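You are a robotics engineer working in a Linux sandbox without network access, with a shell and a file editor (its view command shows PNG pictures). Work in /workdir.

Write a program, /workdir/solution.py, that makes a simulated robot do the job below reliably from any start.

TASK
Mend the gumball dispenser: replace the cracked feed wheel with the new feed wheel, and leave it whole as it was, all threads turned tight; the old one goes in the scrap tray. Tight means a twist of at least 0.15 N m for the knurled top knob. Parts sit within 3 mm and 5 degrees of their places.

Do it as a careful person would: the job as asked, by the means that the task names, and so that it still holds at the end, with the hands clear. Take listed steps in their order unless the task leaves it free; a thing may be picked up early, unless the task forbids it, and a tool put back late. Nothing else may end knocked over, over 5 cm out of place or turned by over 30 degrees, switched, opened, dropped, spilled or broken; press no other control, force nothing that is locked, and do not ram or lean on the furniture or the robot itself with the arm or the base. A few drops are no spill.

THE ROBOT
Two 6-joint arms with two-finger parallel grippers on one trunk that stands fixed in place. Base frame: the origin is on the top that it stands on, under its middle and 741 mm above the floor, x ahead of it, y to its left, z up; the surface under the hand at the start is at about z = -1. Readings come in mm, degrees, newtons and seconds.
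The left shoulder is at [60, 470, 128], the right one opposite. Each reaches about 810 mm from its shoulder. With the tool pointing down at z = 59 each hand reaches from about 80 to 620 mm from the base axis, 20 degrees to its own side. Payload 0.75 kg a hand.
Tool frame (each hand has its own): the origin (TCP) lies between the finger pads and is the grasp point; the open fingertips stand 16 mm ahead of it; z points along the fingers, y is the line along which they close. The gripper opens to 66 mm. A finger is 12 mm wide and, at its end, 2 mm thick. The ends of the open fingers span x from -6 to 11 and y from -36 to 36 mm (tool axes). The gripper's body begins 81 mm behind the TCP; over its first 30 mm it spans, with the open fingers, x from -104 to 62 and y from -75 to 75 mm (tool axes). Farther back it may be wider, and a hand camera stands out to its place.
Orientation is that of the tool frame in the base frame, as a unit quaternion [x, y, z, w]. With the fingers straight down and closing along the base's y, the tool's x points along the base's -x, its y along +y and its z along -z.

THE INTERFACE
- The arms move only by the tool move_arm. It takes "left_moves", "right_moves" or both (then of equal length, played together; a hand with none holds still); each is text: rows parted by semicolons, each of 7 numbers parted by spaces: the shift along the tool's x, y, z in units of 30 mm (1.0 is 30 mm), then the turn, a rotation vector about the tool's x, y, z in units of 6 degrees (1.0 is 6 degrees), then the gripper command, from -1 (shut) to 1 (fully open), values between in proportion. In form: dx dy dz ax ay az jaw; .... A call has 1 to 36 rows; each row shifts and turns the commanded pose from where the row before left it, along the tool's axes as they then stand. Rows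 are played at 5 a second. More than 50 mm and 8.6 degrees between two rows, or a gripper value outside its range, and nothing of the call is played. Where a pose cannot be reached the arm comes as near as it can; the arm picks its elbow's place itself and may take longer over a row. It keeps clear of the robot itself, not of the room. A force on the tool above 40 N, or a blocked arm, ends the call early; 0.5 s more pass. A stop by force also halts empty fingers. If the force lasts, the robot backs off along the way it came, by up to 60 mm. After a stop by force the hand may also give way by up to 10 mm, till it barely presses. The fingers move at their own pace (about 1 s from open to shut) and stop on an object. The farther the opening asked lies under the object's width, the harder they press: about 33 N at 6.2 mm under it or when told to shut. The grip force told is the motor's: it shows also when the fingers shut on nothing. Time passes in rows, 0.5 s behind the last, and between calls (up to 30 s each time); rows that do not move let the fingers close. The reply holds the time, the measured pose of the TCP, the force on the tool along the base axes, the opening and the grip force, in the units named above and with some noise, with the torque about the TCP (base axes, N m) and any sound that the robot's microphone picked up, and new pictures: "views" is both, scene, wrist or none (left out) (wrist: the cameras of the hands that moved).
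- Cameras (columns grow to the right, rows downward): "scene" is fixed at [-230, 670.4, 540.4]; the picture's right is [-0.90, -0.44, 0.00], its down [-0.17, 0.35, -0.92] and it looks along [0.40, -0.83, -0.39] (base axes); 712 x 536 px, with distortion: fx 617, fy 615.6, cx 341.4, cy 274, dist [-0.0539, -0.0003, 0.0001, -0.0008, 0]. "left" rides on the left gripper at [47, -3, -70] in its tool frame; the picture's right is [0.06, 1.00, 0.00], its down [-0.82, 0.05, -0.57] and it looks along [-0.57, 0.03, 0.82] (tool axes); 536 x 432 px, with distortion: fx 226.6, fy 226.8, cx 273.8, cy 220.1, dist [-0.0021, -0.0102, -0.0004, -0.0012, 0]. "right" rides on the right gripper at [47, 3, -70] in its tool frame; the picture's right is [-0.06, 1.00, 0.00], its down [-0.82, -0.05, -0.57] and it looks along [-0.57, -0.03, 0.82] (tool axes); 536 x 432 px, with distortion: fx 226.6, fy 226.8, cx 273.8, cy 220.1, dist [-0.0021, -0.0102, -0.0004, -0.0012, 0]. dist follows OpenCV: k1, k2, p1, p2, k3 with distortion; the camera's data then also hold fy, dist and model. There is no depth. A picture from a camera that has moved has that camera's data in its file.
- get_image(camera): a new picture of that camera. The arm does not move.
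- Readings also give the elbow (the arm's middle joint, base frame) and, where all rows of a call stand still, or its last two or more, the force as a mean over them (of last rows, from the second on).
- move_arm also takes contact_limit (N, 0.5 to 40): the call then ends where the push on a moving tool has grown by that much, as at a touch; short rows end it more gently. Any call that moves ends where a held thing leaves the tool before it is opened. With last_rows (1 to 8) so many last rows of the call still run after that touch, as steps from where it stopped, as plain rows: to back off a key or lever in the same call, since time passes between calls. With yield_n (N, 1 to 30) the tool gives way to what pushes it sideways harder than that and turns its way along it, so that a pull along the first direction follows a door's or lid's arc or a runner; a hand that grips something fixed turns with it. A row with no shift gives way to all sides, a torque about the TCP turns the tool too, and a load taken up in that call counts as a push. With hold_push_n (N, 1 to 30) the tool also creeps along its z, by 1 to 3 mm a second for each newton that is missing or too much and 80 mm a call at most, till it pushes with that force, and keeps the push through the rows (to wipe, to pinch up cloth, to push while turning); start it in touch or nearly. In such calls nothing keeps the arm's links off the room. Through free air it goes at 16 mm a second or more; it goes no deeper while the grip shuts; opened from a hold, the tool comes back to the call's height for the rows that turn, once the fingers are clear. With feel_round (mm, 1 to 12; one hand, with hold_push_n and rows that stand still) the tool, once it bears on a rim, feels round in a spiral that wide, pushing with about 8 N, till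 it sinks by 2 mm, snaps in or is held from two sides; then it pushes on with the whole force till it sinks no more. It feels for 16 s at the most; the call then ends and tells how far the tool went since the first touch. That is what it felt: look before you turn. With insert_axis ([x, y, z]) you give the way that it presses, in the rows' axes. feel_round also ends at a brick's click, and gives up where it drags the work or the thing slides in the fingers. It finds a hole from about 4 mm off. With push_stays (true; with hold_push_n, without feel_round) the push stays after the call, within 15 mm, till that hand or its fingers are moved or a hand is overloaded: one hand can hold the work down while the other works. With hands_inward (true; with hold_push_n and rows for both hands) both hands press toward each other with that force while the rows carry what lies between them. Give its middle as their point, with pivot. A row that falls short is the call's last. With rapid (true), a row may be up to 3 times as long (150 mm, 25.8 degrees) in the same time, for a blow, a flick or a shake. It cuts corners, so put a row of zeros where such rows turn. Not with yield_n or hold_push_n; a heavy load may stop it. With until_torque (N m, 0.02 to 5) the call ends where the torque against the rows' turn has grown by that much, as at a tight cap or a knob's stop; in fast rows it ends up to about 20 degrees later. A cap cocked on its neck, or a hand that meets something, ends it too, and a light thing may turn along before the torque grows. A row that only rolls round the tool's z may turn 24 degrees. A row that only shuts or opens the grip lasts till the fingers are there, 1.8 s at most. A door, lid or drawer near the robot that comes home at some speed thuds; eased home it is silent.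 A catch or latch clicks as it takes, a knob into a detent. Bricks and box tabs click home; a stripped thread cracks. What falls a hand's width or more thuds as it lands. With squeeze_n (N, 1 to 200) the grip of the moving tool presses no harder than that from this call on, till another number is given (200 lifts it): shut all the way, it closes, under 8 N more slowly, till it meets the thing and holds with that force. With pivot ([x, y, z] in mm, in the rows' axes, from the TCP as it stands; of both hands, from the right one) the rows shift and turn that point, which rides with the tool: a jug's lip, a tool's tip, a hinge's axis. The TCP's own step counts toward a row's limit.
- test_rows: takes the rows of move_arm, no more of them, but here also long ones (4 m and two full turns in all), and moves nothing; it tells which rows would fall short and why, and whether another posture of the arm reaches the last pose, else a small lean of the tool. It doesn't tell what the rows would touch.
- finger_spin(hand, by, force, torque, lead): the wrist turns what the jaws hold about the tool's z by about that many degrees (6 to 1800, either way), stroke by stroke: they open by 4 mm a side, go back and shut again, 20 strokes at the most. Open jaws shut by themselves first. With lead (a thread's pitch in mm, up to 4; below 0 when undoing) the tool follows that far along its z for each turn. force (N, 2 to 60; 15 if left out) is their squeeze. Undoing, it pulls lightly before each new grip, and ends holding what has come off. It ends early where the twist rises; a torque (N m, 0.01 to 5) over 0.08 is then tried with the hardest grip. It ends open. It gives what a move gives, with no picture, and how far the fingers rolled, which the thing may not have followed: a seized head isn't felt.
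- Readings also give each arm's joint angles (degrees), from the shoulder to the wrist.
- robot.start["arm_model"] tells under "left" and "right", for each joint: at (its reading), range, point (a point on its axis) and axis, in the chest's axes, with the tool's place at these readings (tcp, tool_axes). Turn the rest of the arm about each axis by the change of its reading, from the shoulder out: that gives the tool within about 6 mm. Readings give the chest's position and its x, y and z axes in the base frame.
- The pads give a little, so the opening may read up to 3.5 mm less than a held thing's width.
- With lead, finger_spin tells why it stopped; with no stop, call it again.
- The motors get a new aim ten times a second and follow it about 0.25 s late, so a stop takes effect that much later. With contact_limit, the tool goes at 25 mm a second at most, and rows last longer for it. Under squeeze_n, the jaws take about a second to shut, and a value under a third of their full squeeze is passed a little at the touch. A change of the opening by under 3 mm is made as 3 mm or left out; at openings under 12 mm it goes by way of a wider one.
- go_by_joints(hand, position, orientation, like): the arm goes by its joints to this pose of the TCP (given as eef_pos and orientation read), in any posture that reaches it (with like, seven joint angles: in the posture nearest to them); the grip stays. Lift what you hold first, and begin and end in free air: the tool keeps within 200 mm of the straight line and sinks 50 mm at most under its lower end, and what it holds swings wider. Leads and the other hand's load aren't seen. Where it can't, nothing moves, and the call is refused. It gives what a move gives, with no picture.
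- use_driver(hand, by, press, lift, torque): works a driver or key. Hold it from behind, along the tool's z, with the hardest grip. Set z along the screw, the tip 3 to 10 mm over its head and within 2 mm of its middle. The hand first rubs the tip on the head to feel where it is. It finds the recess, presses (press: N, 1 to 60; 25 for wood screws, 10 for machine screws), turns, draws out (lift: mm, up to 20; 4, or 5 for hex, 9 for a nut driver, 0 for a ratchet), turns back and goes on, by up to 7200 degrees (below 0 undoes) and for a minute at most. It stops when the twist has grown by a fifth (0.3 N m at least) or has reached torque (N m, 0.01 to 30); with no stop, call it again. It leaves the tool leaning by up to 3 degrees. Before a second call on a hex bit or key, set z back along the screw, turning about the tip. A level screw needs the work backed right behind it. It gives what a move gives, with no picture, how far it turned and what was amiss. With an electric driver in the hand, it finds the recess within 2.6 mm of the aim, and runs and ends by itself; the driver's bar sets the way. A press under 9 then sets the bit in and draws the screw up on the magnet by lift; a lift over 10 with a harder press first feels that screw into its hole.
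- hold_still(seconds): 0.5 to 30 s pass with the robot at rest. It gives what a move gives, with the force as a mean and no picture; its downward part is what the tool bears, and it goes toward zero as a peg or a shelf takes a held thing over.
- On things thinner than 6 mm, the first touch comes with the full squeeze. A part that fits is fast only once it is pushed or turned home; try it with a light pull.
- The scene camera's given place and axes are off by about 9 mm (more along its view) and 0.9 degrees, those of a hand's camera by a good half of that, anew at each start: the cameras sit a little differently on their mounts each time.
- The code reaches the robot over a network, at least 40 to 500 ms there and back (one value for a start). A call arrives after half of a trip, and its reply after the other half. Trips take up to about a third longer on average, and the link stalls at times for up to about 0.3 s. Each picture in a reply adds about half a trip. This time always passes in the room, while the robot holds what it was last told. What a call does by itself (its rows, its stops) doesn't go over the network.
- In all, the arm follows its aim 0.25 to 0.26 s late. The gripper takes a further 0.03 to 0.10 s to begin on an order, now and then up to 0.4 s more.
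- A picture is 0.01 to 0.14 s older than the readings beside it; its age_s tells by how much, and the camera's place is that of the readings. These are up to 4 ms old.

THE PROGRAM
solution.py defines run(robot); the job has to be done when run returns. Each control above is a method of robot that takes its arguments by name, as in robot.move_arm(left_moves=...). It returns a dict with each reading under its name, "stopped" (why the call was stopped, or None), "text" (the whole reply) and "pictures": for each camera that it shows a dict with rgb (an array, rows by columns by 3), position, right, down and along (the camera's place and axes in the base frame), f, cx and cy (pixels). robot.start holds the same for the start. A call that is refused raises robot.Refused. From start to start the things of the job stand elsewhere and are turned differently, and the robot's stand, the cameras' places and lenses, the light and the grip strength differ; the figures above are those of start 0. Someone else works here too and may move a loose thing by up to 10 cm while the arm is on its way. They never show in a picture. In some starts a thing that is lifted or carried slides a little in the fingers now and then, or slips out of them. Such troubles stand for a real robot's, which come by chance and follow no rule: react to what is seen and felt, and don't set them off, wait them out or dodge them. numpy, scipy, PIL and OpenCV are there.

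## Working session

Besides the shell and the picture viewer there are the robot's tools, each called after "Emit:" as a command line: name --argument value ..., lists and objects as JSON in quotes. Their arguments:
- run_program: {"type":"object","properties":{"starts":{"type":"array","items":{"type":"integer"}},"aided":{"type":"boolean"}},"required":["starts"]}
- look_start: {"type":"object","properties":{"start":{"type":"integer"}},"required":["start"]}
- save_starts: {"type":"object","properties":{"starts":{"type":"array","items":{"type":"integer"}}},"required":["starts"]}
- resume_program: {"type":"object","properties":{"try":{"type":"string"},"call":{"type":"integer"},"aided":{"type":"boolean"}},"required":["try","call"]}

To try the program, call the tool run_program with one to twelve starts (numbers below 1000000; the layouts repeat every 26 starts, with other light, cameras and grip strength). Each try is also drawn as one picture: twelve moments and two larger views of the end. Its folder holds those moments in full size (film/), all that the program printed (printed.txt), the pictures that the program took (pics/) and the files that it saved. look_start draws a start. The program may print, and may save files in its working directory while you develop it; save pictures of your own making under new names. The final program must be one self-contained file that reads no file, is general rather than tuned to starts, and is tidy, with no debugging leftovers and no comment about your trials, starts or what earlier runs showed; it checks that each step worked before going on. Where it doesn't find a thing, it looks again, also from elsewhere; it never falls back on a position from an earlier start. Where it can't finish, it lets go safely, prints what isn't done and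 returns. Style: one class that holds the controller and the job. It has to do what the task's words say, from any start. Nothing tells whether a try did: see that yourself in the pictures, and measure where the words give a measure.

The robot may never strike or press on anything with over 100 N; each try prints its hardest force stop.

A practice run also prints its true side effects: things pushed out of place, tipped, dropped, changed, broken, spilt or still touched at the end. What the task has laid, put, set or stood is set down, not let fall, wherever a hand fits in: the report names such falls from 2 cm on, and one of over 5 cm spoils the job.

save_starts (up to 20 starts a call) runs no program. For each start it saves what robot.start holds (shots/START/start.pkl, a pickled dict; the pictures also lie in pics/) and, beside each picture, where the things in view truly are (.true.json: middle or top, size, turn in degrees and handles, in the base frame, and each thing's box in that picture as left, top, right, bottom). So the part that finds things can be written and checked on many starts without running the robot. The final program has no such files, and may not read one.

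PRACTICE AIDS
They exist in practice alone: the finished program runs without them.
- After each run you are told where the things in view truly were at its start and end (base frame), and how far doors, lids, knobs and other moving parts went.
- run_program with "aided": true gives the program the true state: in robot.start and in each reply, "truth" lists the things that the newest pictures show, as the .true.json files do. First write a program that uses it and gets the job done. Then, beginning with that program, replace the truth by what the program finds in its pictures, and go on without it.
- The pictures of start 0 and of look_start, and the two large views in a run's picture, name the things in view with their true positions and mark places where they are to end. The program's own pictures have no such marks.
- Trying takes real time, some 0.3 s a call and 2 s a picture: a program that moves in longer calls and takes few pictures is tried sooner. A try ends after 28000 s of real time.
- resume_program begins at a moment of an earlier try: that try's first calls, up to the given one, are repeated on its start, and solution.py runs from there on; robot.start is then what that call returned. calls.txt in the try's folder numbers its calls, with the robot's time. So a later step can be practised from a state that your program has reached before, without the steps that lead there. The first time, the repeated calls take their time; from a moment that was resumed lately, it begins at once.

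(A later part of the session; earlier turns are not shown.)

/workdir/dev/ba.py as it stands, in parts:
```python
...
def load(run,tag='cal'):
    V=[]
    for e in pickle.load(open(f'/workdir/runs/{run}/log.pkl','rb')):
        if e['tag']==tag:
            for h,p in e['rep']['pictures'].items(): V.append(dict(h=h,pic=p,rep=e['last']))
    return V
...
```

```bash
cd /workdir && ls -la . src dev runs && cat src/1kin.py src/2cal.py
```

```text
.:
total 72
drwxr-xr-x  8 agent agent  4096 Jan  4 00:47 .
drwxr-xr-x 22 root  root   4096 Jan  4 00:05 ..
drwxr-xr-x  2 agent agent  4096 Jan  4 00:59 dev
drwxr-xr-x  2 agent agent  4096 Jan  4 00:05 pics
drwxr-xr-x 10 agent agent  4096 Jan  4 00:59 runs
drwxr-xr-x 42 agent agent  4096 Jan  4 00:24 shots
-rw-r--r--  1 agent agent 29765 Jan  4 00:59 solution.py
drwxr-xr-x  2 agent agent  4096 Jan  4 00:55 src
drwxr-xr-x  3 agent agent  4096 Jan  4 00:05 start0
-rw-r--r--  1 agent agent   598 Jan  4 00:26 summ.py

dev:
total 88
drwxr-xr-x 2 agent agent 4096 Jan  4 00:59 .
drwxr-xr-x 8 agent agent 4096 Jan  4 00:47 ..
-rw-r--r-- 1 agent agent 1160 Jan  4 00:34 a2.py
-rw-r--r-- 1 agent agent 4311 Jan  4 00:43 ba.py
-rw-r--r-- 1 agent agent 4002 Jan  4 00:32 base.py
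-rw-r--r-- 1 agent agent 1104 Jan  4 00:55 dbg.py
-rw-r--r-- 1 agent agent 1234 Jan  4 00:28 e1.py
-rw-r--r-- 1 agent agent  605 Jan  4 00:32 e2.py
-rw-r--r-- 1 agent agent 1112 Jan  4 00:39 e3.py
-rw-r--r-- 1 agent agent 2017 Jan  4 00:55 e4.py
-rw-r--r-- 1 agent agent 1802 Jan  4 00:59 e5.py
-rw-r--r-- 1 agent agent 2412 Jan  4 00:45 fitk.py
-rw-r--r-- 1 agent agent 3788 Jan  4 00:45 fitk2.py
-rw-r--r-- 1 agent agent  924 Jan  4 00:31 mont.py
-rwxr-xr-x 1 agent agent  180 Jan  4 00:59 out.sh
-rw-r--r-- 1 agent agent 1635 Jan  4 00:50 t1.py
-rw-r--r-- 1 agent agent 1128 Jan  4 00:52 t2.py
-rw-r--r-- 1 agent agent 1271 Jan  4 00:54 t3.py
-rw-r--r-- 1 agent agent  560 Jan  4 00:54 t4.py
-rw-r--r-- 1 agent agent 1219 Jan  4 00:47 t_cal.py
-rw-r--r-- 1 agent agent 3081 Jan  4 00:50 tools.py

runs:
total 40
drwxr-xr-x 10 agent agent 4096 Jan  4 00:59 .
drwxr-xr-x  8 agent agent 4096 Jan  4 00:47 ..
drwxr-xr-x  4 agent agent 4096 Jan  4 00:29 003_start0
drwxr-xr-x  4 agent agent 4096 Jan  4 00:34 004_start0
drwxr-xr-x  4 agent agent 4096 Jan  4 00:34 004_start4
drwxr-xr-x  4 agent agent 4096 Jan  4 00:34 004_start7
drwxr-xr-x  4 agent agent 4096 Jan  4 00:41 005_start0
drwxr-xr-x  4 agent agent 4096 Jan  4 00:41 005_start6
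drwxr-xr-x  4 agent agent 4096 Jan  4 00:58 006_start0
drwxr-xr-x  4 agent agent 4096 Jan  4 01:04 007_start0

src:
total 40
drwxr-xr-x 2 agent agent 4096 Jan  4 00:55 .
drwxr-xr-x 8 agent agent 4096 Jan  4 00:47 ..
-rw-r--r-- 1 agent agent 4008 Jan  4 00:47 1kin.py
-rw-r--r-- 1 agent agent 7228 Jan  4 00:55 2cal.py
-rw-r--r-- 1 agent agent 7408 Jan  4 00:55 3vis.py
-rw-r--r-- 1 agent agent  417 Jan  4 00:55 4parts.py
-rw-r--r-- 1 agent agent 7798 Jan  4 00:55 6arm.py
"""Mend the gumball dispenser: take it apart, swap the feed wheel, and build it up again.

Lengths are in mm, angles in degrees, and places in the robot's base frame.
"""
import itertools
from types import SimpleNamespace

import cv2
import numpy as np
from scipy import ndimage
from scipy.spatial.transform import Rotation

# ---------------------------------------------------------------------------------- kinematics

HANDS = ("left", "right")
SIDE = {"left": 1, "right": -1}
SHOULDER = {hand: np.array([60.0, 470.0 * SIDE[hand], 128.1]) for hand in HANDS}
UPPER_ARM, UPPER_ARM_CRANK, FOREARM, WRIST_TO_TCP = 305.85, 11.227, 300.0, 199.75
JOINT_LOW = np.array([-170, -70, 17, -100, 14, -168])
JOINT_HIGH = np.array([170, 66, 160, 100, 123, 168])
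DEAD_BAND = np.array([0.08, 0.82, 0.33, 0.13, 0.12, 0.08])  # how far friction keeps a joint behind
UP = np.array([0.0, 0.0, 1.0])


def turn(vector):
    """Rotation matrix of a rotation vector."""
    return cv2.Rodrigues(np.radians(np.asarray(vector, float)))[0]


def turn_vector(matrix):
    return Rotation.from_matrix(matrix).as_rotvec(degrees=True)


def about_y(angle):
    return turn([0, angle, 0])


def about_z(angle):
    return turn([0, 0, angle])


def unit(vector):
    return vector / np.linalg.norm(vector, axis=-1, keepdims=True)


def wrap(angle, period=360):
    return (angle + period / 2) % period - period / 2


def bearing(vector):
    return np.degrees(np.arctan2(vector[1], vector[0]))


def heading(azimuth):
    return about_z(azimuth)[:, 0]


def apart(a, b):
    """Level distance between places."""
    return np.linalg.norm(np.asarray(a)[..., :2] - np.asarray(b)[..., :2], axis=-1)


def tool_axes(azimuth, tilt, roll=0):
    """Axes of a tool that points down, then is raised by `tilt` toward `azimuth`."""
    return about_z(azimuth) @ about_y(180 - tilt) @ about_z(roll)


def arm_points(hand, q):
    """Elbow, wrist, TCP and tool axes at the joint angles q."""
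    waist = about_z(q[0])
    forearm = waist @ about_y(q[1] + q[2])
    axes = forearm @ about_z(q[3]) @ about_y(q[4]) @ about_z(q[5])
    elbow = SHOULDER[hand] + UPPER_ARM * (waist @ about_y(q[1] + UPPER_ARM_CRANK))[:, 2]
    wrist = elbow + FOREARM * forearm[:, 2]
    return elbow, wrist, wrist + WRIST_TO_TCP * axes[:, 2], axes


def forward(hand, q):
    return arm_points(hand, q)[2:]


def inverse(hand, place, axes):
    """Joint angles for a tool pose; beyond reach, those of the stretched arm."""
    wrist = place - WRIST_TO_TCP * axes[:, 2] - SHOULDER[hand]
    span = np.linalg.norm(wrist)
    slope = np.degrees(np.arccos(wrist[2] / span))
    lift, bend = (np.degrees(np.arccos(np.clip((a * a + span * span - b * b) / (2 * a * span), -1, 1)))
                  for a, b in ((UPPER_ARM, FOREARM), (FOREARM, UPPER_ARM)))
    waist, shoulder = bearing(wrist), slope - lift - UPPER_ARM_CRANK
    rest = (about_z(waist) @ about_y(slope + bend)).T @ axes
    return np.array([waist, shoulder, slope + bend - shoulder, bearing(rest[:, 2]),
                     np.degrees(np.arccos(np.clip(rest[2, 2], -1, 1))), bearing([-rest[2, 0], rest[2, 1]])])


def joint_margin(q):
    return min((q - JOINT_LOW).min(), (JOINT_HIGH - q).min())


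def slopes(function, x, step=1e-3):
    """A vector function's value and its Jacobian."""
    value = function(x)
    return value, np.stack([(function(x + step * e) - value) / step for e in np.eye(len(x))], axis=1)


def read_pose(reading, hand):
    return np.array(reading[hand + "_eef_pos"]), Rotation.from_quat(reading[hand + "_orientation"]).as_matrix()


def read_joints(reading, hand):
    """The motors' angles, sharpened with the finer reading of the TCP's place."""
    mirror = -SIDE[hand]
    q = np.delete(reading[hand + "_joint angles"], 2) * [mirror, 1, 1, mirror, 1, mirror]
    place, jacobian = slopes(lambda angles: forward(hand, angles)[0], q)
    miss = np.array(reading[hand + "_eef_pos"]) - place
    return q + jacobian.T @ np.linalg.solve(jacobian @ jacobian.T + 12 * np.eye(3), miss)


# ------------------------------------------------------------------- cameras and self-calibration

FINGER_CORNER = np.array([-2.1, 33.0, 15.65])  # inner corner of an open fingertip, tool frame
FINGER_HULL = np.array([[-2.1, 0, 15.7], [6.5, 0, 15.7], [6.5, 2.5, 15.7], [-18, 0, -75],
                        [22, 0, -50], [22, 16, -40], [25, 20, -55], [-18, 20, -75],
                        [25, 10, -46], [25, 30, -46], [25, 30, -62], [25, 10, -62]])
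CALIBRATION_SPREAD = np.array([0.01, 0.3, 0.4, 3, 3, 3, 6, 6, 6, 0.6, 0.6, 0.6])


def project(picture, camera, points):
    """Pixels of points, seen by a camera given as (place, axes)."""
    local = (points - camera[0]) @ camera[1]
    depth = np.maximum(local[..., 2], 1e-3)
    x, y = (np.clip(local[..., i] / depth, -1.45, 1.45) for i in (0, 1))
    k1, k2, p1, p2, k3 = picture["dist"]
    r2 = x * x + y * y
    gain = 1 + r2 * (k1 + r2 * (k2 + r2 * k3))
    return np.stack([picture["cx"] + picture["f"] * (x * gain + 2 * p1 * x * y + p2 * (r2 + 2 * x * x)),
                     picture["cy"] + picture["fy"] * (y * gain + p1 * (r2 + 2 * y * y) + 2 * p2 * x * y)], -1)


def sight_lines(picture, pixels):
    """Unit directions of pixels in the camera's axes."""
    lens = np.array([[picture["f"], 0, picture["cx"]], [0, picture["fy"], picture["cy"]], [0, 0, 1]])
    flat = cv2.undistortPoints(np.asarray(pixels, float).reshape(-1, 1, 2), lens, np.asarray(picture["dist"], float))
    return unit(np.c_[flat[:, 0], np.ones(len(flat))])


def sample(image, pixels):
    """Interpolated values of an image; zero outside it."""
    flat = pixels.reshape(-1, 2).astype(np.float32)
    padded = np.resize(flat, (len(flat) // 1000 + 1, 1000, 2))
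    values = cv2.remap(image, padded, None, cv2.INTER_LINEAR)
    return values.reshape(-1, *image.shape[2:])[:len(flat)].reshape(pixels.shape[:-1] + image.shape[2:])


def told_camera(picture):
    axes = np.c_[picture["right"], picture["down"], picture["along"]]
    return np.asarray(picture["position"], float), Rotation.from_matrix(axes).as_matrix()


def camera_mount(nominal, calibration):
    return nominal[0] + calibration[6:9], turn(calibration[9:]) @ nominal[1]


def hand_camera(hand, q, nominal, calibration):
    place, axes = forward(hand, q + calibration[:6])
    shift, mount = camera_mount(nominal, calibration)
    return place + axes @ shift, axes @ mount


def find_fingers(pictures):
    """The open fingers stay dark in all pictures: their mask and the pixels of their tip corners."""
    grey = np.array([p["rgb"].mean(axis=2) for p in pictures], np.float32)
    bright = np.sort(grey, axis=0)[len(grey) // 2:].mean(axis=0)
    rows, columns = bright.shape
    middle = bright[rows // 3:2 * rows // 3, columns // 5:4 * columns // 5]
    dark = ndimage.binary_opening(bright < np.mean(np.percentile(middle, [8, 70])) - 8, iterations=2)
    labels = ndimage.label(dark)[0]
    mask, corners = np.zeros(dark.shape, bool), []
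    for inward, half in ((1, labels[rows // 2:, :columns // 2]), (-1, labels[rows // 2:, columns // 2:])):
        finger = labels == np.bincount(half[half > 0]).argmax()
        mask |= finger
        span = np.flatnonzero(finger[:3 * rows // 4, columns // 5:4 * columns // 5].any(axis=1))
        edge = []
        for row in span:
            last = np.flatnonzero(finger[row])[::inward][-1]
            strip = bright[row, last + inward * np.arange(-3, 6)]
            share = np.clip((strip[-2:].mean() - strip) / max(strip[-2:].mean() - strip[:2].min(), 1), 0, 1)
            edge.append(last + inward * (share.sum() - 3.5))
        edge = np.array(edge)
        row = span[np.argmax(ndimage.median_filter(inward * edge + 0.12 * span, 7))]
        for _ in range(2):
            tip, side = (np.polyfit(span[near], edge[near], 1)
                         for near in (abs(span - row + 8.5) < 6.5, abs(span - row - 22) < 19))
            row = np.clip(np.roots(tip - side)[0], row - 3, row + 3)
        corners.append([np.polyval(side, row), row])
    return ndimage.binary_dilation(ndimage.binary_fill_holes(mask), iterations=4), np.array(corners)


def finger_mask(picture, mount, width):
    """The pixels that the fingers cover at an opening."""
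    mask = np.zeros(picture["rgb"].shape[:2], np.uint8)
    for side in (-1, 1):
        local = ((FINGER_HULL + [0, width / 2, 0]) * [1, side, 1] - mount[0]) @ mount[1]
        pixels = local[:, :2] / np.maximum(local[:, 2:], 1) * picture["f"] + [picture["cx"], picture["cy"]]
        for piece in (pixels[:8], pixels[8:]):
            cv2.fillConvexPoly(mask, cv2.convexHull(pixels.round().astype(np.int32)), 1)
    return ndimage.binary_dilation(mask, iterations=3)


def match_features(pictures, fingers):
    """Features that two pictures share: the pictures' numbers and the two sight lines."""
    sift = cv2.SIFT_create(1800, contrastThreshold=0.012, enable_precise_upscale=True)
    free = (~ndimage.binary_dilation(fingers, iterations=4)).astype(np.uint8)
    lines, marks = [], []
    for picture in pictures:
        keys, mark = sift.detectAndCompute(cv2.cvtColor(picture["rgb"], cv2.COLOR_RGB2GRAY), free)
        lines.append(sight_lines(picture, [key.pt for key in keys]))
        marks.append(np.sqrt(mark / mark.sum(axis=1, keepdims=True)))
    found = []
    for i, j in itertools.combinations(range(len(pictures)), 2):
        unlike = 1 - marks[i] @ marks[j].T
        best, two = unlike.argmin(axis=1), np.partition(unlike, 1, axis=1)
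        sure = np.flatnonzero(two[:, 0] < 0.55 * two[:, 1])
        if len(sure) >= 12:
            found.append((np.full(len(sure), i), np.full(len(sure), j), lines[i][sure], lines[j][best[sure]]))
    return [np.concatenate(column) for column in zip(*found)]


def calibrate(hand, views, nominal, fingers, corners):
    """Joint offsets and camera mount errors that make the sight lines of shared features meet.

    Also gives the number of features that agree with them.
    """
    first, second, lines_a, lines_b = match_features([v.picture for v in views], fingers)
    tips = FINGER_CORNER * [[1, -1, 1], [1, 1, 1]]
    picture = views[0].picture

    def misses(calibration):
        places, axes = map(np.array, zip(*(hand_camera(hand, v.q, nominal, calibration) for v in views)))
        a, b = np.einsum("nij,nj->ni", axes[first], lines_a), np.einsum("nij,nj->ni", axes[second], lines_b)
        base = places[second] - places[first]
        across_a, across_b = np.cross(base, a), np.cross(base, b)
        gap = (across_a * b).sum(axis=1) / np.sqrt((across_a ** 2 + across_b ** 2).sum(axis=1) + 1)
        tip_miss = project(picture, camera_mount(nominal, calibration), tips) - corners
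        return np.r_[gap * picture["f"], tip_miss.ravel() * 5, calibration / CALIBRATION_SPREAD]

    calibration, count = np.zeros(12), len(first)
    for scale in (16, 8, 8, 4, 4, 2, 2, 1, 1, 0.6, 0.6, 0.5, 0.5, 0.5, 0.5, 0.5):
        miss, jacobian = slopes(misses, calibration)
        weight = np.ones(len(miss))
        weight[:count] = 0.7 / scale / (1 + (miss[:count] / (1.5 * scale)) ** 2)
        calibration -= np.linalg.lstsq(jacobian * weight[:, None], miss * weight, rcond=None)[0]
    return calibration, int((np.abs(miss[:count]) < 0.5).sum())
```

```bash
cd /workdir && cat src/3vis.py src/4parts.py src/6arm.py
```

```text
# ------------------------------------------------------------------- fitting shapes to pictures


def make_shape(solids, rings, walls=(), holes=(), ball=None):
    """A turned part, told by radius and height over its foot.

    solids: opaque cross-sections; rings: (r, z) edges; walls: (r, z0, z1) cylinders;
    holes: (distance, bearing, r, z) off-centre circles; ball: (r, z of middle, z0, z1).
    """
    section = np.zeros((1200, 320), np.uint8)
    for solid in solids:
        cv2.fillPoly(section, [np.round((np.array(solid) + [0, 20]) * 4).astype(np.int32)], 1)
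    return SimpleNamespace(section=cv2.erode(section, np.ones((3, 3))) > 0, rings=rings, walls=walls,
                           holes=holes, ball=ball)


def circle(middle, radius, first=(1, 0, 0), second=(0, 1, 0)):
    angle = np.linspace(0, 2 * np.pi, int(12 + 2.2 * radius), endpoint=False)[:, None]
    return (middle + radius * (np.cos(angle) * first + np.sin(angle) * second),
            np.cos(angle) * second - np.sin(angle) * first)


def outline(shape, eye, holes=True):
    """Points and directions of the edges that show from `eye`, all in the part's frame."""
    edges = [circle(z * UP, r) for r, z in shape.rings]
    if holes:
        edges += [circle(far * heading(angle) + z * UP, r) for far, angle, r, z in shape.holes]
    for r, low, high in shape.walls:
        heights = np.linspace(low + 1, high - 1, min(30, int((high - low) / 1.3)))[:, None] * UP
        if np.hypot(*eye[:2]) > 1.5 * r:
            for side in (-1, 1):
                angle = bearing(eye) + side * np.degrees(np.arccos(r / np.hypot(*eye[:2])))
                edges.append((r * heading(angle) + heights, np.tile(UP, (len(heights), 1))))
    if shape.ball:
        r, z, low, high = shape.ball
        toward = eye - z * UP
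        share, level = r * r / (toward @ toward), unit(np.cross(toward, UP))
        if share < 1:
            points, along = circle(z * UP + share * toward, r * np.sqrt(1 - share), level, np.cross(level, unit(toward)))
            keep = (points[:, 2] > low) & (points[:, 2] < high)
            edges.append((points[keep], along[keep]))
    points, along = map(np.vstack, zip(*edges))
    ray = points[:, None] + unit(eye - points)[:, None] * (np.linspace(0.8, 11, 60) ** 2)[:, None]
    hidden = shape.section[np.clip((ray[..., 2] + 20) * 4 + 0.5, 0, 1199).astype(int),
                           np.minimum(np.hypot(ray[..., 0], ray[..., 1]) * 4 + 0.5, 319).astype(int)].any(axis=1)
    return points[~hidden], along[~hidden]


def make_view(picture, camera, blocked):
    """A picture with its camera, its usable pixels and the direction of its edges."""
    image = cv2.GaussianBlur(picture["rgb"].astype(np.float32), (0, 0), 0.7)
    dx, dy = (cv2.Sobel(image, -1, *order, scale=1 / 8) for order in ((1, 0), (0, 1)))
    xx, yy, xy = (dx * dx).sum(axis=2), (dy * dy).sum(axis=2), (dx * dy).sum(axis=2)
    usable = np.pad(~blocked[3:-3, 3:-3], 3).astype(np.float32)
    grain = np.dstack([xx - yy, 2 * xy]) * (usable / (xx + yy + 40))[..., None]
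    return SimpleNamespace(picture=picture, camera=camera, image=image, usable=usable, grain=grain)


def seen_edges(shape, view, place, axes, holes=True):
    """The shape's visible edge points (part frame), their pixels, and their normals in the picture."""
    points, along = outline(shape, (view.camera[0] - place) @ axes, holes)
    pixels = project(view.picture, view.camera, place + points @ axes.T)
    along = project(view.picture, view.camera, place + (points + 0.1 * along) @ axes.T) - pixels
    return points, pixels, unit(along[:, ::-1] * [1, -1] + 1e-9)


def edge_scores(shape, views, place, axes, shifts=np.zeros((1, 3)), holes=True):
    """How well (up to 1) the pictures show the shape's edges, for each shift of its place."""
    total, count, wanted = 0, 0, 0
    for view in views:
        points, _, normal = seen_edges(shape, view, place, axes, holes)
        pixels = project(view.picture, view.camera, place + points @ axes.T + shifts[:, None])
        doubled = np.c_[normal[:, 0] ** 2 - normal[:, 1] ** 2, 2 * normal[:, 0] * normal[:, 1]]
        total = total + (sample(view.grain, pixels) * doubled).sum(axis=(1, 2))
        count = count + sample(view.usable, pixels).sum(axis=1)
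        wanted += len(points)
    return total / np.maximum(count, 0.3 * wanted + 1)


def grid(*spans):
    """All shifts for per-axis (reach, step)."""
    ticks = [np.arange(-round(reach / step), round(reach / step) + 1) * step for reach, step in spans]
    return np.stack(np.meshgrid(*ticks, indexing="ij"), -1).reshape(-1, len(spans)).astype(float)


def search(shape, views, middle, reach, axes=np.eye(3), step=1.5):
    """Places at the height of `middle` where the shape shows, as (score, place), best first."""
    near = grid((min(reach, 18), step), (min(reach, 18), step), (0, 1))
    found = []
    for tile in middle + grid((reach, 36), (reach, 36), (0, 1)):
        if apart(tile, middle) < reach + 18:
            scores = edge_scores(shape, views, tile, axes, near, holes=False)
            found.append((scores.max(), tile + near[scores.argmax()]))
    return sorted(found, key=lambda item: -item[0])


def edge_offsets(view, pixels, normal, reach):
    """Distance along each normal to the likeliest edge, and a weight for it."""
    steps = np.arange(-reach - 1.5, reach + 1.6, 0.5)
    line = pixels[:, None] + normal[:, None] * steps[:, None]
    sideways = (normal[:, ::-1] * [1, -1])[:, None]
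    colours = sum(sample(view.image, line + k * sideways) for k in (-1, 0, 1)) / 3
    light = colours ** 2 / (2 * colours.mean(axis=(1, 2), keepdims=True) + 1)  # blur is even in linear light
    change, steps = np.linalg.norm(light[:, 2:] - light[:, :-2], axis=2), steps[2:-2]
    before, here, after = change[:, :-2], change[:, 1:-1], change[:, 2:]
    merit = (here >= before) * (here > after) * here / (here + 12) * np.exp(-(steps / reach) ** 2)
    best = (np.arange(len(pixels)), merit.argmax(axis=1))
    before, here, after = before[best], here[best], after[best]
    offset = steps[best[1]] + 0.25 * (before - after) / np.minimum(before - 2 * here + after, -1e-6)
    usable = sample(view.usable, line).min(axis=1) > 0.5
    return np.clip(offset, -reach, reach), usable * (merit[best] > 0) * here ** 2 / (here ** 2 + 60)


def fit(shape, views, place, axes, spread, holes=True, reaches=(5, 4, 3, 2, 2, 1.5, 1.5)):
    """Pull a pose onto the pictures' edges. `spread`: how far each shift and turn may be off."""
    def posed(change):
        return place + change[:3], turn(change[3:]) @ axes

    change, stiffness = np.zeros(6), np.diag(1 / np.maximum(spread, 1e-4))
    for reach in reaches:
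        rows, wanted = [stiffness], [-stiffness @ change]
        for view in views:
            points, pixels, normal = seen_edges(shape, view, *posed(change), holes)
            offset, weight = edge_offsets(view, pixels, normal, reach)
            weight = weight / (1 + (offset / (0.5 * reach)) ** 2)

            def across(trial):
                at, turned = posed(trial)
                return (project(view.picture, view.camera, at + points @ turned.T) * normal).sum(axis=1)

            rows.append(slopes(across, change)[1] * weight[:, None])
            wanted.append(offset * weight)
        change = change + np.linalg.lstsq(np.vstack(rows), np.concatenate(wanted), rcond=None)[0]
    return posed(change)


# ----------------------------------------------------------------------------------- the parts

LID_BODY = [(0, 0), (40.3, 0), (40.4, 8), (28, 14), (13, 18), (13, 30), (0, 30)]
KNOB_BODY = [(0, 0), (12, 0), (14, 2), (14, 14), (11, 17.7), (0, 18)]
SHAPES = {
    "top": make_shape([LID_BODY, np.add(KNOB_BODY, [0, 30])], [(40.3, 0), (40.45, 8.1), (14, 44.1), (11, 47.7)],
                      [(12.9, 18, 30)]),
}


# Poses from which a hand surveys the table, given for the right one:
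# bearing from the shoulder, distance, and the tool's azimuth, tilt and roll.
SURVEY = [(5, 240, 5, 0, 0), (35, 220, 35, 0, 0), (65, 160, 65, 0, 0), (95, 150, 95, 0, 0), (85, 290, 85, 5, 45),
          (75, 370, 35, 40, 0), (60, 390, 60, 55, 0), (42, 370, 85, 48, 0), (60, 350, 60, 25, 0),
          (55, 340, 55, 5, -50), (40, 380, 70, 15, 0), (25, 300, 85, 20, 0)]
SURVEY_HEIGHT = 325


class Failure(Exception):
    """A step could not be done."""


class GumballRepair:
    """The controller of the two arms and the job."""

    def __init__(self, robot):
        self.robot = robot
        self.reading = robot.start
        self.arms = {hand: SimpleNamespace(calibration=np.zeros(12), shift=np.zeros(3), nominal=None, opening=66.0)
                     for hand in HANDS}
        for hand in HANDS:
            self.forget_aim(hand)

    # ------------------------------------------------------------------------------ arm control

    def joints(self, hand):
        return read_joints(self.reading, hand) + self.arms[hand].calibration[:6]

    def pose(self, hand):
        place, axes = forward(hand, self.joints(hand))
        return place + self.arms[hand].shift, axes

    def angles_for(self, hand, place, axes):
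        return inverse(hand, place - self.arms[hand].shift, axes)

    def forget_aim(self, hand):
        """After a stop or a built-in skill, the robot's aim starts anew from where the arm is."""
        arm = self.arms[hand]
        arm.aim = forward(hand, read_joints(self.reading, hand))
        arm.goal, arm.way, arm.bias = self.joints(hand), np.zeros(6), np.zeros(6)

    def rows_for(self, hand, path):
        """Rows that take the joints along a path, each joint led by its friction's dead band."""
        arm, rows = self.arms[hand], []
        for q in path:
            arm.way = np.where(np.abs(q - arm.goal) > 0.02, np.sign(q - arm.goal), arm.way)
            arm.goal = q
            place, axes = forward(hand, q - arm.calibration[:6] + arm.bias + arm.way * DEAD_BAND)
            row = np.r_[(place - arm.aim[0]) @ arm.aim[1] / 30, turn_vector(arm.aim[1].T @ axes) / 6,
                        arm.opening / 33 - 1]
            rows.append(" ".join(f"{value:.5f}" for value in row))
            arm.aim = place, axes
        return rows

    def play(self, paths, free=True, **options):
        """Play joint paths of equal length. In free air, each joint's lag is learnt on the way."""
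        for first in range(0, len(next(iter(paths.values()))), 36):
            before = {hand: self.arms[hand].goal for hand in paths}
            moves = {hand + "_moves": ";".join(self.rows_for(hand, path[first:first + 36]))
                     for hand, path in paths.items()}
            self.reading = self.robot.move_arm(**moves, **options)
            if self.reading["stopped"] or "out of reach" in self.reading["text"]:
                for hand in paths:
                    self.forget_aim(hand)
                return False
            for hand in paths:
                arm = self.arms[hand]
                arm.bias += 0.7 * free * (np.abs(arm.goal - before[hand]) > 0.02) * (arm.goal - self.joints(hand))
        return True

    def swing_path(self, hand, goal, count=0):
        """An eased path in joint space."""
        start = self.arms[hand].goal
        poses = [forward(hand, start + share * (goal - start)) for share in np.linspace(0, 1, 9)]
        longest = max(max(np.linalg.norm(b[0] - a[0]) / 26, np.linalg.norm(turn_vector(a[1].T @ b[1])) / 5.5)
                      for a, b in zip(poses, poses[1:]))
        count = max(count, int(8 * longest * np.pi / 2) + 2)
        return [start + (goal - start) * np.sin(np.pi / 2 * k / count) ** 2 for k in range(1, count + 1)]

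    def swing(self, goals):
        count = max(len(self.swing_path(hand, goal)) for hand, goal in goals.items())
        return self.play({hand: self.swing_path(hand, goal, count) for hand, goal in goals.items()})

    def line(self, hand, place, axes, step=12.0, **options):
        """Move the tool straight, by `step` a row."""
        arm = self.arms[hand]
        start, start_axes = forward(hand, arm.goal)
        shift, spin = place - arm.shift - start, turn_vector(axes @ start_axes.T)
        count = int(max(np.linalg.norm(shift) / step, np.linalg.norm(spin) / 5)) + 1
        return self.play({hand: [inverse(hand, start + shift * k / count, turn(spin * k / count) @ start_axes)
                                 for k in range(1, count + 1)]}, **options)

    def settle(self, hand, place, axes, level=0.5, height=0.8, tries=12):
        """Nudge the joints till the tool is at a pose, sparing those that stick and jump."""
        arm = self.arms[hand]

        def misses(q):
            at, turned = forward(hand, q)
            return np.r_[(at + arm.shift - place) / [level, level, height], turn_vector(turned @ axes.T) / 0.9]

        for _ in range(tries):
            q = self.joints(hand)
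            miss, jacobian = slopes(misses, q)
            if max(np.hypot(*miss[:2]), abs(miss[2]), np.linalg.norm(miss[3:])) < 1:
                return True
            for moving in ([0, 3, 4, 5], [0, 2, 3, 4, 5], [0, 1, 2, 3, 4, 5]):
                change = np.zeros(6)
                change[moving] = -np.linalg.lstsq(jacobian[:, moving], miss, rcond=None)[0]
                if np.linalg.norm(miss + jacobian @ change) < 0.75:
                    break
            nudged = np.abs(change) > 0.03
            target = np.where(nudged, q + change, arm.goal)
            arm.goal = np.where(nudged, q, arm.goal)
            self.play({hand: [target]})
        return False

    def set_opening(self, hand, opening, **options):
        self.arms[hand].opening = opening
        self.play({hand: [self.arms[hand].goal]}, **options)
        return self.reading[hand + "_width"]

    # ----------------------------------------------------------------------------------- seeing

    def snap(self, hands):
        self.play({hand: [self.arms[hand].goal] for hand in hands}, views="wrist")
        return {hand: SimpleNamespace(picture=self.reading["pictures"][hand], q=read_joints(self.reading, hand),
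                                      width=self.reading[hand + "_width"]) for hand in hands}

    def view_of(self, hand, shot):
        arm = self.arms[hand]
        place, axes = hand_camera(hand, shot.q, arm.nominal, arm.calibration)
        fingers = finger_mask(shot.picture, camera_mount(arm.nominal, arm.calibration), shot.width)
        return make_view(shot.picture, (place + arm.shift, axes), fingers)

    def look(self, hand):
        return self.view_of(hand, self.snap([hand])[hand])

    def calibrate_hand(self, hand, shots):
        arm, mounts = self.arms[hand], []
        for shot in shots:
            (place, axes), camera = forward(hand, shot.q), told_camera(shot.picture)
            mounts.append(np.r_[(camera[0] - place) @ axes, turn_vector(axes.T @ camera[1])])
        mount = np.mean(mounts, axis=0)
        arm.nominal = mount[:3], turn(mount[3:])
        arm.calibration, agreeing = calibrate(hand, shots, arm.nominal, *find_fingers([s.picture for s in shots]))
        return agreeing

    def survey(self):
        shots = []
        for toward, distance, azimuth, tilt, roll in SURVEY:
            goals = {}
            for hand in HANDS:
                mirror = -SIDE[hand]
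                place = SHOULDER[hand] * [1, 1, 0] + distance * heading(mirror * toward) + SURVEY_HEIGHT * UP
                goals[hand] = self.angles_for(hand, place, tool_axes(mirror * azimuth, tilt, mirror * roll))
            self.swing(goals)
            shots.append(self.snap(HANDS))
        return {hand: [pair[hand] for pair in shots] for hand in HANDS}
```

```bash
cd /workdir && cat dev/dbg.py dev/e5.py dev/tools.py dev/mont.py dev/out.sh
```

```text
# ---- debug wrapper (dev only)
import pickle, sys, traceback
np.set_printoptions(precision=2, suppress=True, linewidth=170)
LOG=[]; OUT=[]; TRUTH={}
def say(*a): OUT.append('[%d] '%len(LOG)+' '.join(('%.2f'%x if isinstance(x,(float,np.floating)) else str(x)) for x in a))
def take_truth(rep):
    for t in rep.get('truth') or []:
        if 'centre' in t: TRUTH[t['name']]=t
class Spy:
    def __init__(s,r): s.r=r; s.start=r.start; s.Refused=r.Refused; take_truth(r.start)
    def __getattr__(s,n):
        def f(**k):
            rep=getattr(s.r,n)(**k); take_truth(rep)
            d=dict(rep); d['pictures']={c:{a:b for a,b in p.items() if a!='rgb'} for c,p in (rep.get('pictures') or {}).items()}
            LOG.append((n,k,d))
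            t=[l for l in rep['text'].split('\n') if not l.startswith(('time','left_','right_','chest','taken')) and 'allow a turn' not in l]
            if t or rep['stopped']: say('   !',n,t)
            return rep
        return f
def dump(extra=None):
    pickle.dump(dict(log=LOG,extra=extra),open('log.pkl','wb')); open('out.txt','w').write('\n'.join(OUT)+'\n')
def st(j,h,tag,p=None):
    r=j.reading; say(tag,'t',r['time'],j.pose(h)[0]-(0 if p is None else p),'roll',j.joints(h)[5],'F',r[h+'_wrist_force'],'T',r[h+'_torque'],'w',r[h+'_width'],r[h+'_grasp_force'])
def tr(*n): say('   truth',*[(k.split()[-1],TRUTH[k]['centre'],TRUTH[k]['yaw'],TRUTH[k]['tilt']) for k in TRUTH if k.split()[-1] in n])
def run(robot):
    j=GumballRepair(Spy(robot)); X={}
    try:
        shots=j.survey(); D={}
        for h in HANDS:
            j.calibrate_hand(h,shots[h])
            W=[j.view_of(h,s) for s in shots[h]]; T=np.array(TRUTH['globe lid']['centre'])-15*UP
            s,p=max((search(SHAPES['top'],W,T+dz*UP,17)[0] for dz in (-6,-3,0,3,6)),key=lambda a:a[0]); p,_=fit(SHAPES['top'],W,p,np.eye(3),[9,9,9,0,0,0]); j.arms[h].shift=T-p
        h='left'; a=bearing(T-SHOULDER[h]); j.swing({h:j.angles_for(h,T-190*heading(a)+70*UP,tool_axes(a,45))})
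        h='right'; a=bearing(T-SHOULDER[h]); W=[]
        for back,z,t in ((70,70,40),(40,85,20),(0,90,0)):
            j.swing({h:j.angles_for(h,T-back*heading(a)+z*UP,tool_axes(a,t))}); W.append(j.look(h))
        D=fit(SHAPES['top'],W,T,np.eye(3),[9,9,9,0,0,0])[0]; say(D); X['D']=D
        G=D+(30+17.6)*UP; R=tool_axes(a,0,0)
        j.set_opening(h,45); j.line(h,G,R,5); j.settle(h,G,R); j.look(h); st(j,h,'at',G)
        j.set_opening(h,0); st(j,h,'grip',G); j.snap(HANDS); tr('knob','base','lid')
        for k in range(5):
            j.reading=j.robot.finger_spin(hand=h,by=-360,force=30,lead=-1.5,torque=1.0); j.forget_aim(h); j.arms[h].opening=0 if j.reading[h+'_grasp_force']>3 else j.reading[h+'_width']
            st(j,h,'spin',G); j.snap(HANDS); tr('knob','base','lid','globe')
            if j.arms[h].opening==0: break
    except Exception: say(traceback.format_exc())
    finally: dump((j.arms,X))
import pickle,time,glob,sys
for f in sorted(glob.glob('/workdir/src/[1-8]*.py')): exec(compile(open(f).read(),f,'exec'))
np.set_printoptions(precision=2, suppress=True, linewidth=170)
def overlay(shape,view,place,axes,size=520,holes=True,pad=14,box=None):
    _,px,_=seen_edges(shape,view,place,axes,holes); ok=sample(view.usable,px)>.5
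    ins=(px>0).all(1)&(px<[536,432]).all(1); q=px[ins] if ins.any() else px
    if box is not None: q=project(view.picture,view.camera,place+np.array(box,float)@axes.T)
    c=(q.min(0)+q.max(0))/2; s=size/((q.max(0)-q.min(0)).max()+2*pad)
    M=np.array([[-s,0,size/2+s*c[0]],[0,-s,size/2+s*c[1]]])
    im=cv2.warpAffine(np.ascontiguousarray(view.picture['rgb'][:,:,::-1]),M,(size,size),flags=cv2.INTER_CUBIC)
    for p,o in zip(px@M[:,:2].T+M[:,2],ok): cv2.circle(im,tuple((p*16).astype(int)),16,(0,255,0) if o else (255,0,255),-1,cv2.LINE_AA,4)
    return im
def sheet(ims,cols,f='/tmp/m.png'):
    ims=list(ims)
    while len(ims)%cols: ims.append(ims[0]*0)
    cv2.imwrite(f,np.vstack([np.hstack(ims[i:i+cols]) for i in range(0,len(ims),cols)]))
def fit_ring(views,place,axes,r,z,shape=None,reaches=(4,3,2,2,1.5,1.5)):
    """free r,z of one ring with the axis fixed"""
    x=np.array([r,z],float)
    for reach in reaches:
        A=[];b=[]
        for v in views:
            pl,ax=getattr(v,'part',(place,axes))
            sh=SimpleNamespace(section=shape.section if shape else np.zeros((1200,320),bool),rings=[(r,z)],walls=(),holes=(),ball=None)
            pts,_,n=seen_edges(sh,v,pl,ax)
            if not len(pts): continue
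            f=lambda x: project(v.picture,v.camera,pl+np.c_[pts[:,:2]*x[0]/r,np.full(len(pts),x[1])]@ax.T)
            o,w=edge_offsets(v,f(x),n,reach); w=w/(1+(o/(.5*reach))**2)
            A.append(slopes(lambda x:(f(x)*n).sum(1),x)[1]*w[:,None]); b.append(o*w)
        x+=np.linalg.lstsq(np.vstack(A),np.concatenate(b),rcond=None)[0]
    return x
def rz_map(views,place,axes,r0,r1,z0,z1,sc=8,facing=None):
    """edge evidence of coaxial rings as a picture of (r,z)"""
    r,z=np.meshgrid(np.arange(r0,r1,.25),np.arange(z1,z0,-.25)); tot=0;cnt=0
    for v in views:
        pl,ax=getattr(v,'part',(place,axes))
        a0=bearing((v.camera[0]-pl)@ax)
        for a in (np.arange(0,360,10) if facing is None else a0+np.arange(-facing,facing+1,8)):
            P=pl+(r[...,None]*heading(a)+z[...,None]*UP)@ax.T; px=project(v.picture,v.camera,P); t=unit(project(v.picture,v.camera,P+.1*ax@heading(a+90))-px+1e-9)
            g=sample(v.grain,px); tot=tot-g[...,0]*(t[...,0]**2-t[...,1]**2)-g[...,1]*2*t[...,0]*t[...,1]; cnt=cnt+sample(v.usable,px)
    m=tot/np.maximum(cnt,1); im=cv2.cvtColor(cv2.resize((np.clip(m/m.max(),0,1)**2*255).astype(np.uint8),None,fx=sc/4,fy=sc/4),cv2.COLOR_GRAY2BGR)
    for k in range(int(np.ceil(r0/10))*10,int(r1),10): x=int((k-r0+.125)*sc); im[::4,x]=(0,0,255); cv2.putText(im,str(k),(x+2,12),0,.4,(0,255,255))
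    for k in range(int(np.ceil((z0+1)/10))*10,int(z1),10): y=int((z1-k+.125)*sc); im[y,::4]=(0,0,255); cv2.putText(im,str(k),(0,y-2),0,.4,(0,255,255))
    return im
import sys,cv2,numpy as np,glob
# usage: mont.py run cols scale names...   (name may end with :x0,y0,x1,y1)
run=glob.glob('/workdir/runs/%03d_*'%int(sys.argv[1]))[0]; cols=int(sys.argv[2]); sc=float(sys.argv[3]); ims=[]
for n in sys.argv[4:]:
    n,*c=n.split(':')
    f=sorted(glob.glob(run+'/pics/%03d_%s*.png'%(int(n.rstrip('lrs')),n.lstrip('0123456789'))))[0]; im=cv2.imread(f)
    if c: x0,y0,x1,y1=map(int,c[0].split(',')); im=im[y0:y1,x0:x1]
    if 'scene' not in f: im=im[::-1,::-1]
    im=cv2.resize(im,None,fx=sc,fy=sc,interpolation=cv2.INTER_CUBIC if sc>1 else cv2.INTER_AREA)
    cv2.putText(im,n,(4,16),0,.55,(0,255,0),2); ims.append(im)
H=max(i.shape[0] for i in ims);W=max(i.shape[1] for i in ims)
ims=[cv2.copyMakeBorder(i,0,H-i.shape[0],0,W-i.shape[1],0) for i in ims]
while len(ims)%cols: ims.append(ims[0]*0)
cv2.imwrite('/tmp/m.png',np.vstack([np.hstack(ims[i:i+cols]) for i in range(0,len(ims),cols)]))
#!/bin/bash
cd /workdir; n=${1:-$(ls runs | tail -1 | cut -c1-3)}
for d in runs/${n}_*; do echo "== $d"; sed 's/  */ /g; s/\[ /[/g; s/ \]/]/g' $d/out.txt | cut -c1-${2:-420}; done
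```

View /workdir/start0/pics/000_scene.png

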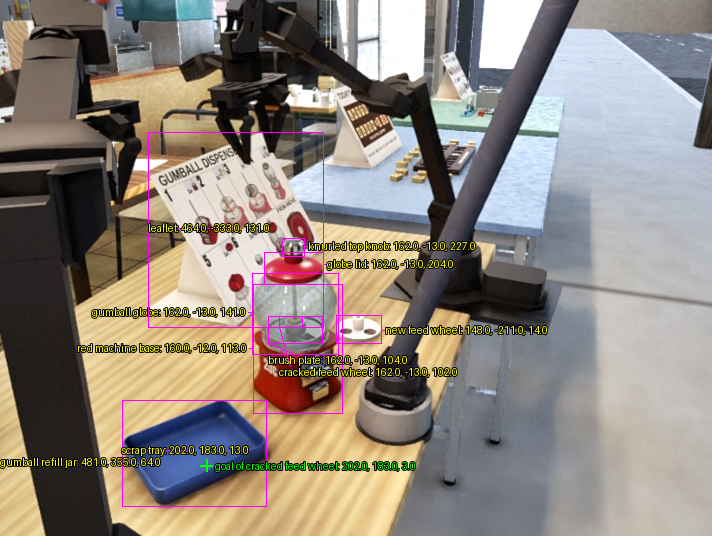

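```bash
cd /workdir && ls runs/007_start0 runs/007_start0/pics runs/007_start0/film && cat runs/007_start0/calls.txt | tail -12 | cut -c1-200; dev/out.sh 007; python3 -c "
import json
for t in json.load(open('shots/0/pics/000_scene.true.json')): print(t)
" | cut -c1-400
```

```text
runs/007_start0:
calls.txt
film
film.png
log.pkl
out.txt
pics
printed.txt
solution.py

runs/007_start0/film:
00_0s.png
01_6s.png
02_21s.png
03_29s.png
04_38s.png
05_43s.png
06_59s.png
07_64s.png
08_70s.png
09_75s.png
10_132s.png
11_133s.png

runs/007_start0/pics:
000_left.json
000_left.png
000_right.json
000_right.png
000_scene.json
000_scene.png
003_left.json
003_left.png
003_right.json
003_right.png
005_left.json
005_left.png
005_right.json
005_right.png
008_left.json
008_left.png
008_right.json
008_right.png
010_left.json
010_left.png
010_right.json
010_right.png
013_left.json
013_left.png
013_right.json
013_right.png
015_left.json
015_left.png
015_right.json
015_right.png
018_left.json
018_left.png
018_right.json
018_right.png
020_left.json
020_left.png
020_right.json
020_right.png
023_left.json
023_left.png
023_right.json
023_right.png
025_left.json
025_left.png
025_right.json
025_right.png
028_left.json
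028_left.png
028_right.json
028_right.png
031_left.json
031_left.png
031_right.json
031_right.png
036_right.json
036_right.png
038_right.json
038_right.png
041_right.json
041_right.png
055_right.json
055_right.png
057_left.json
057_left.png
057_right.json
057_right.png
060_left.json
060_left.png
060_right.json
060_right.png
36 76.7 s move_arm
37 77.6 s move_arm
38 78.3 s move_arm
39 79.1 s move_arm
40 79.9 s move_arm
41 80.8 s move_arm
42 81.5 s move_arm
43 82.3 s move_arm
44 83.5 s move_arm
45 84.3 s move_arm
46 131.7 s finger_spin
47 132.4 s move_arm
== runs/007_start0
[31] [162.1 -12.75 188.64]
[43] at t 82.30 [-0.17 -0.14 0.09] roll 0.27 F [0.9, 1.4, -1.6] T [-0.22, -0.02, -0.05] w 45.10 0.00
[44] grip t 83.50 [-0.01 1.27 0.05] roll 0.27 F [1.0, 2.1, 0.2] T [0.21, -0.04, -0.04] w 27.80 33.20
[45] truth ('base', [160.0, -12.0, 113.0], -114.0, 0) ('lid', [162.0, -13.0, 203.0], -114.0, 0) ('knob', [162.0, -13.0, 227.0], -114.0, 0)
[46] ! finger_spin ['fingers rolled: -153.0', 'strokes: 5', 'stopped: the arm has no room for the strokes']
[46] spin t 131.70 [0.49 1.32 -14.67] roll -172.93 F [-1.5, -5.2, -0.2] T [0.24, -0.03, -0.04] w 24.80 33.20
[47] truth ('base', [160.0, -12.0, 113.0], -114.0, 0) ('globe', [162.0, -13.0, 141.0], -114.0, 0) ('lid', [162.0, -13.0, 204.0], -116.0, 0) ('knob', [162.0, -13.0, 228.0], 37.0, 0)
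time_s
things
```

```bash
cd /workdir && ls runs/003_start0/pics | grep png | tr '\n' ' '; python3 dev/mont.py 7 3 1.0 57l 57r 60l 36r 38r 41r
```

```text
000_left.png 000_right.png 000_scene.png 005_right.png 008_right.png 010_right.png 013_right.png 015_right.png 020_right.png 021_scene.png 023_right.png 025_right.png 026_scene.png 028_right.png 030_right.png 032_right.png 034_right.png 037_right.png 
```

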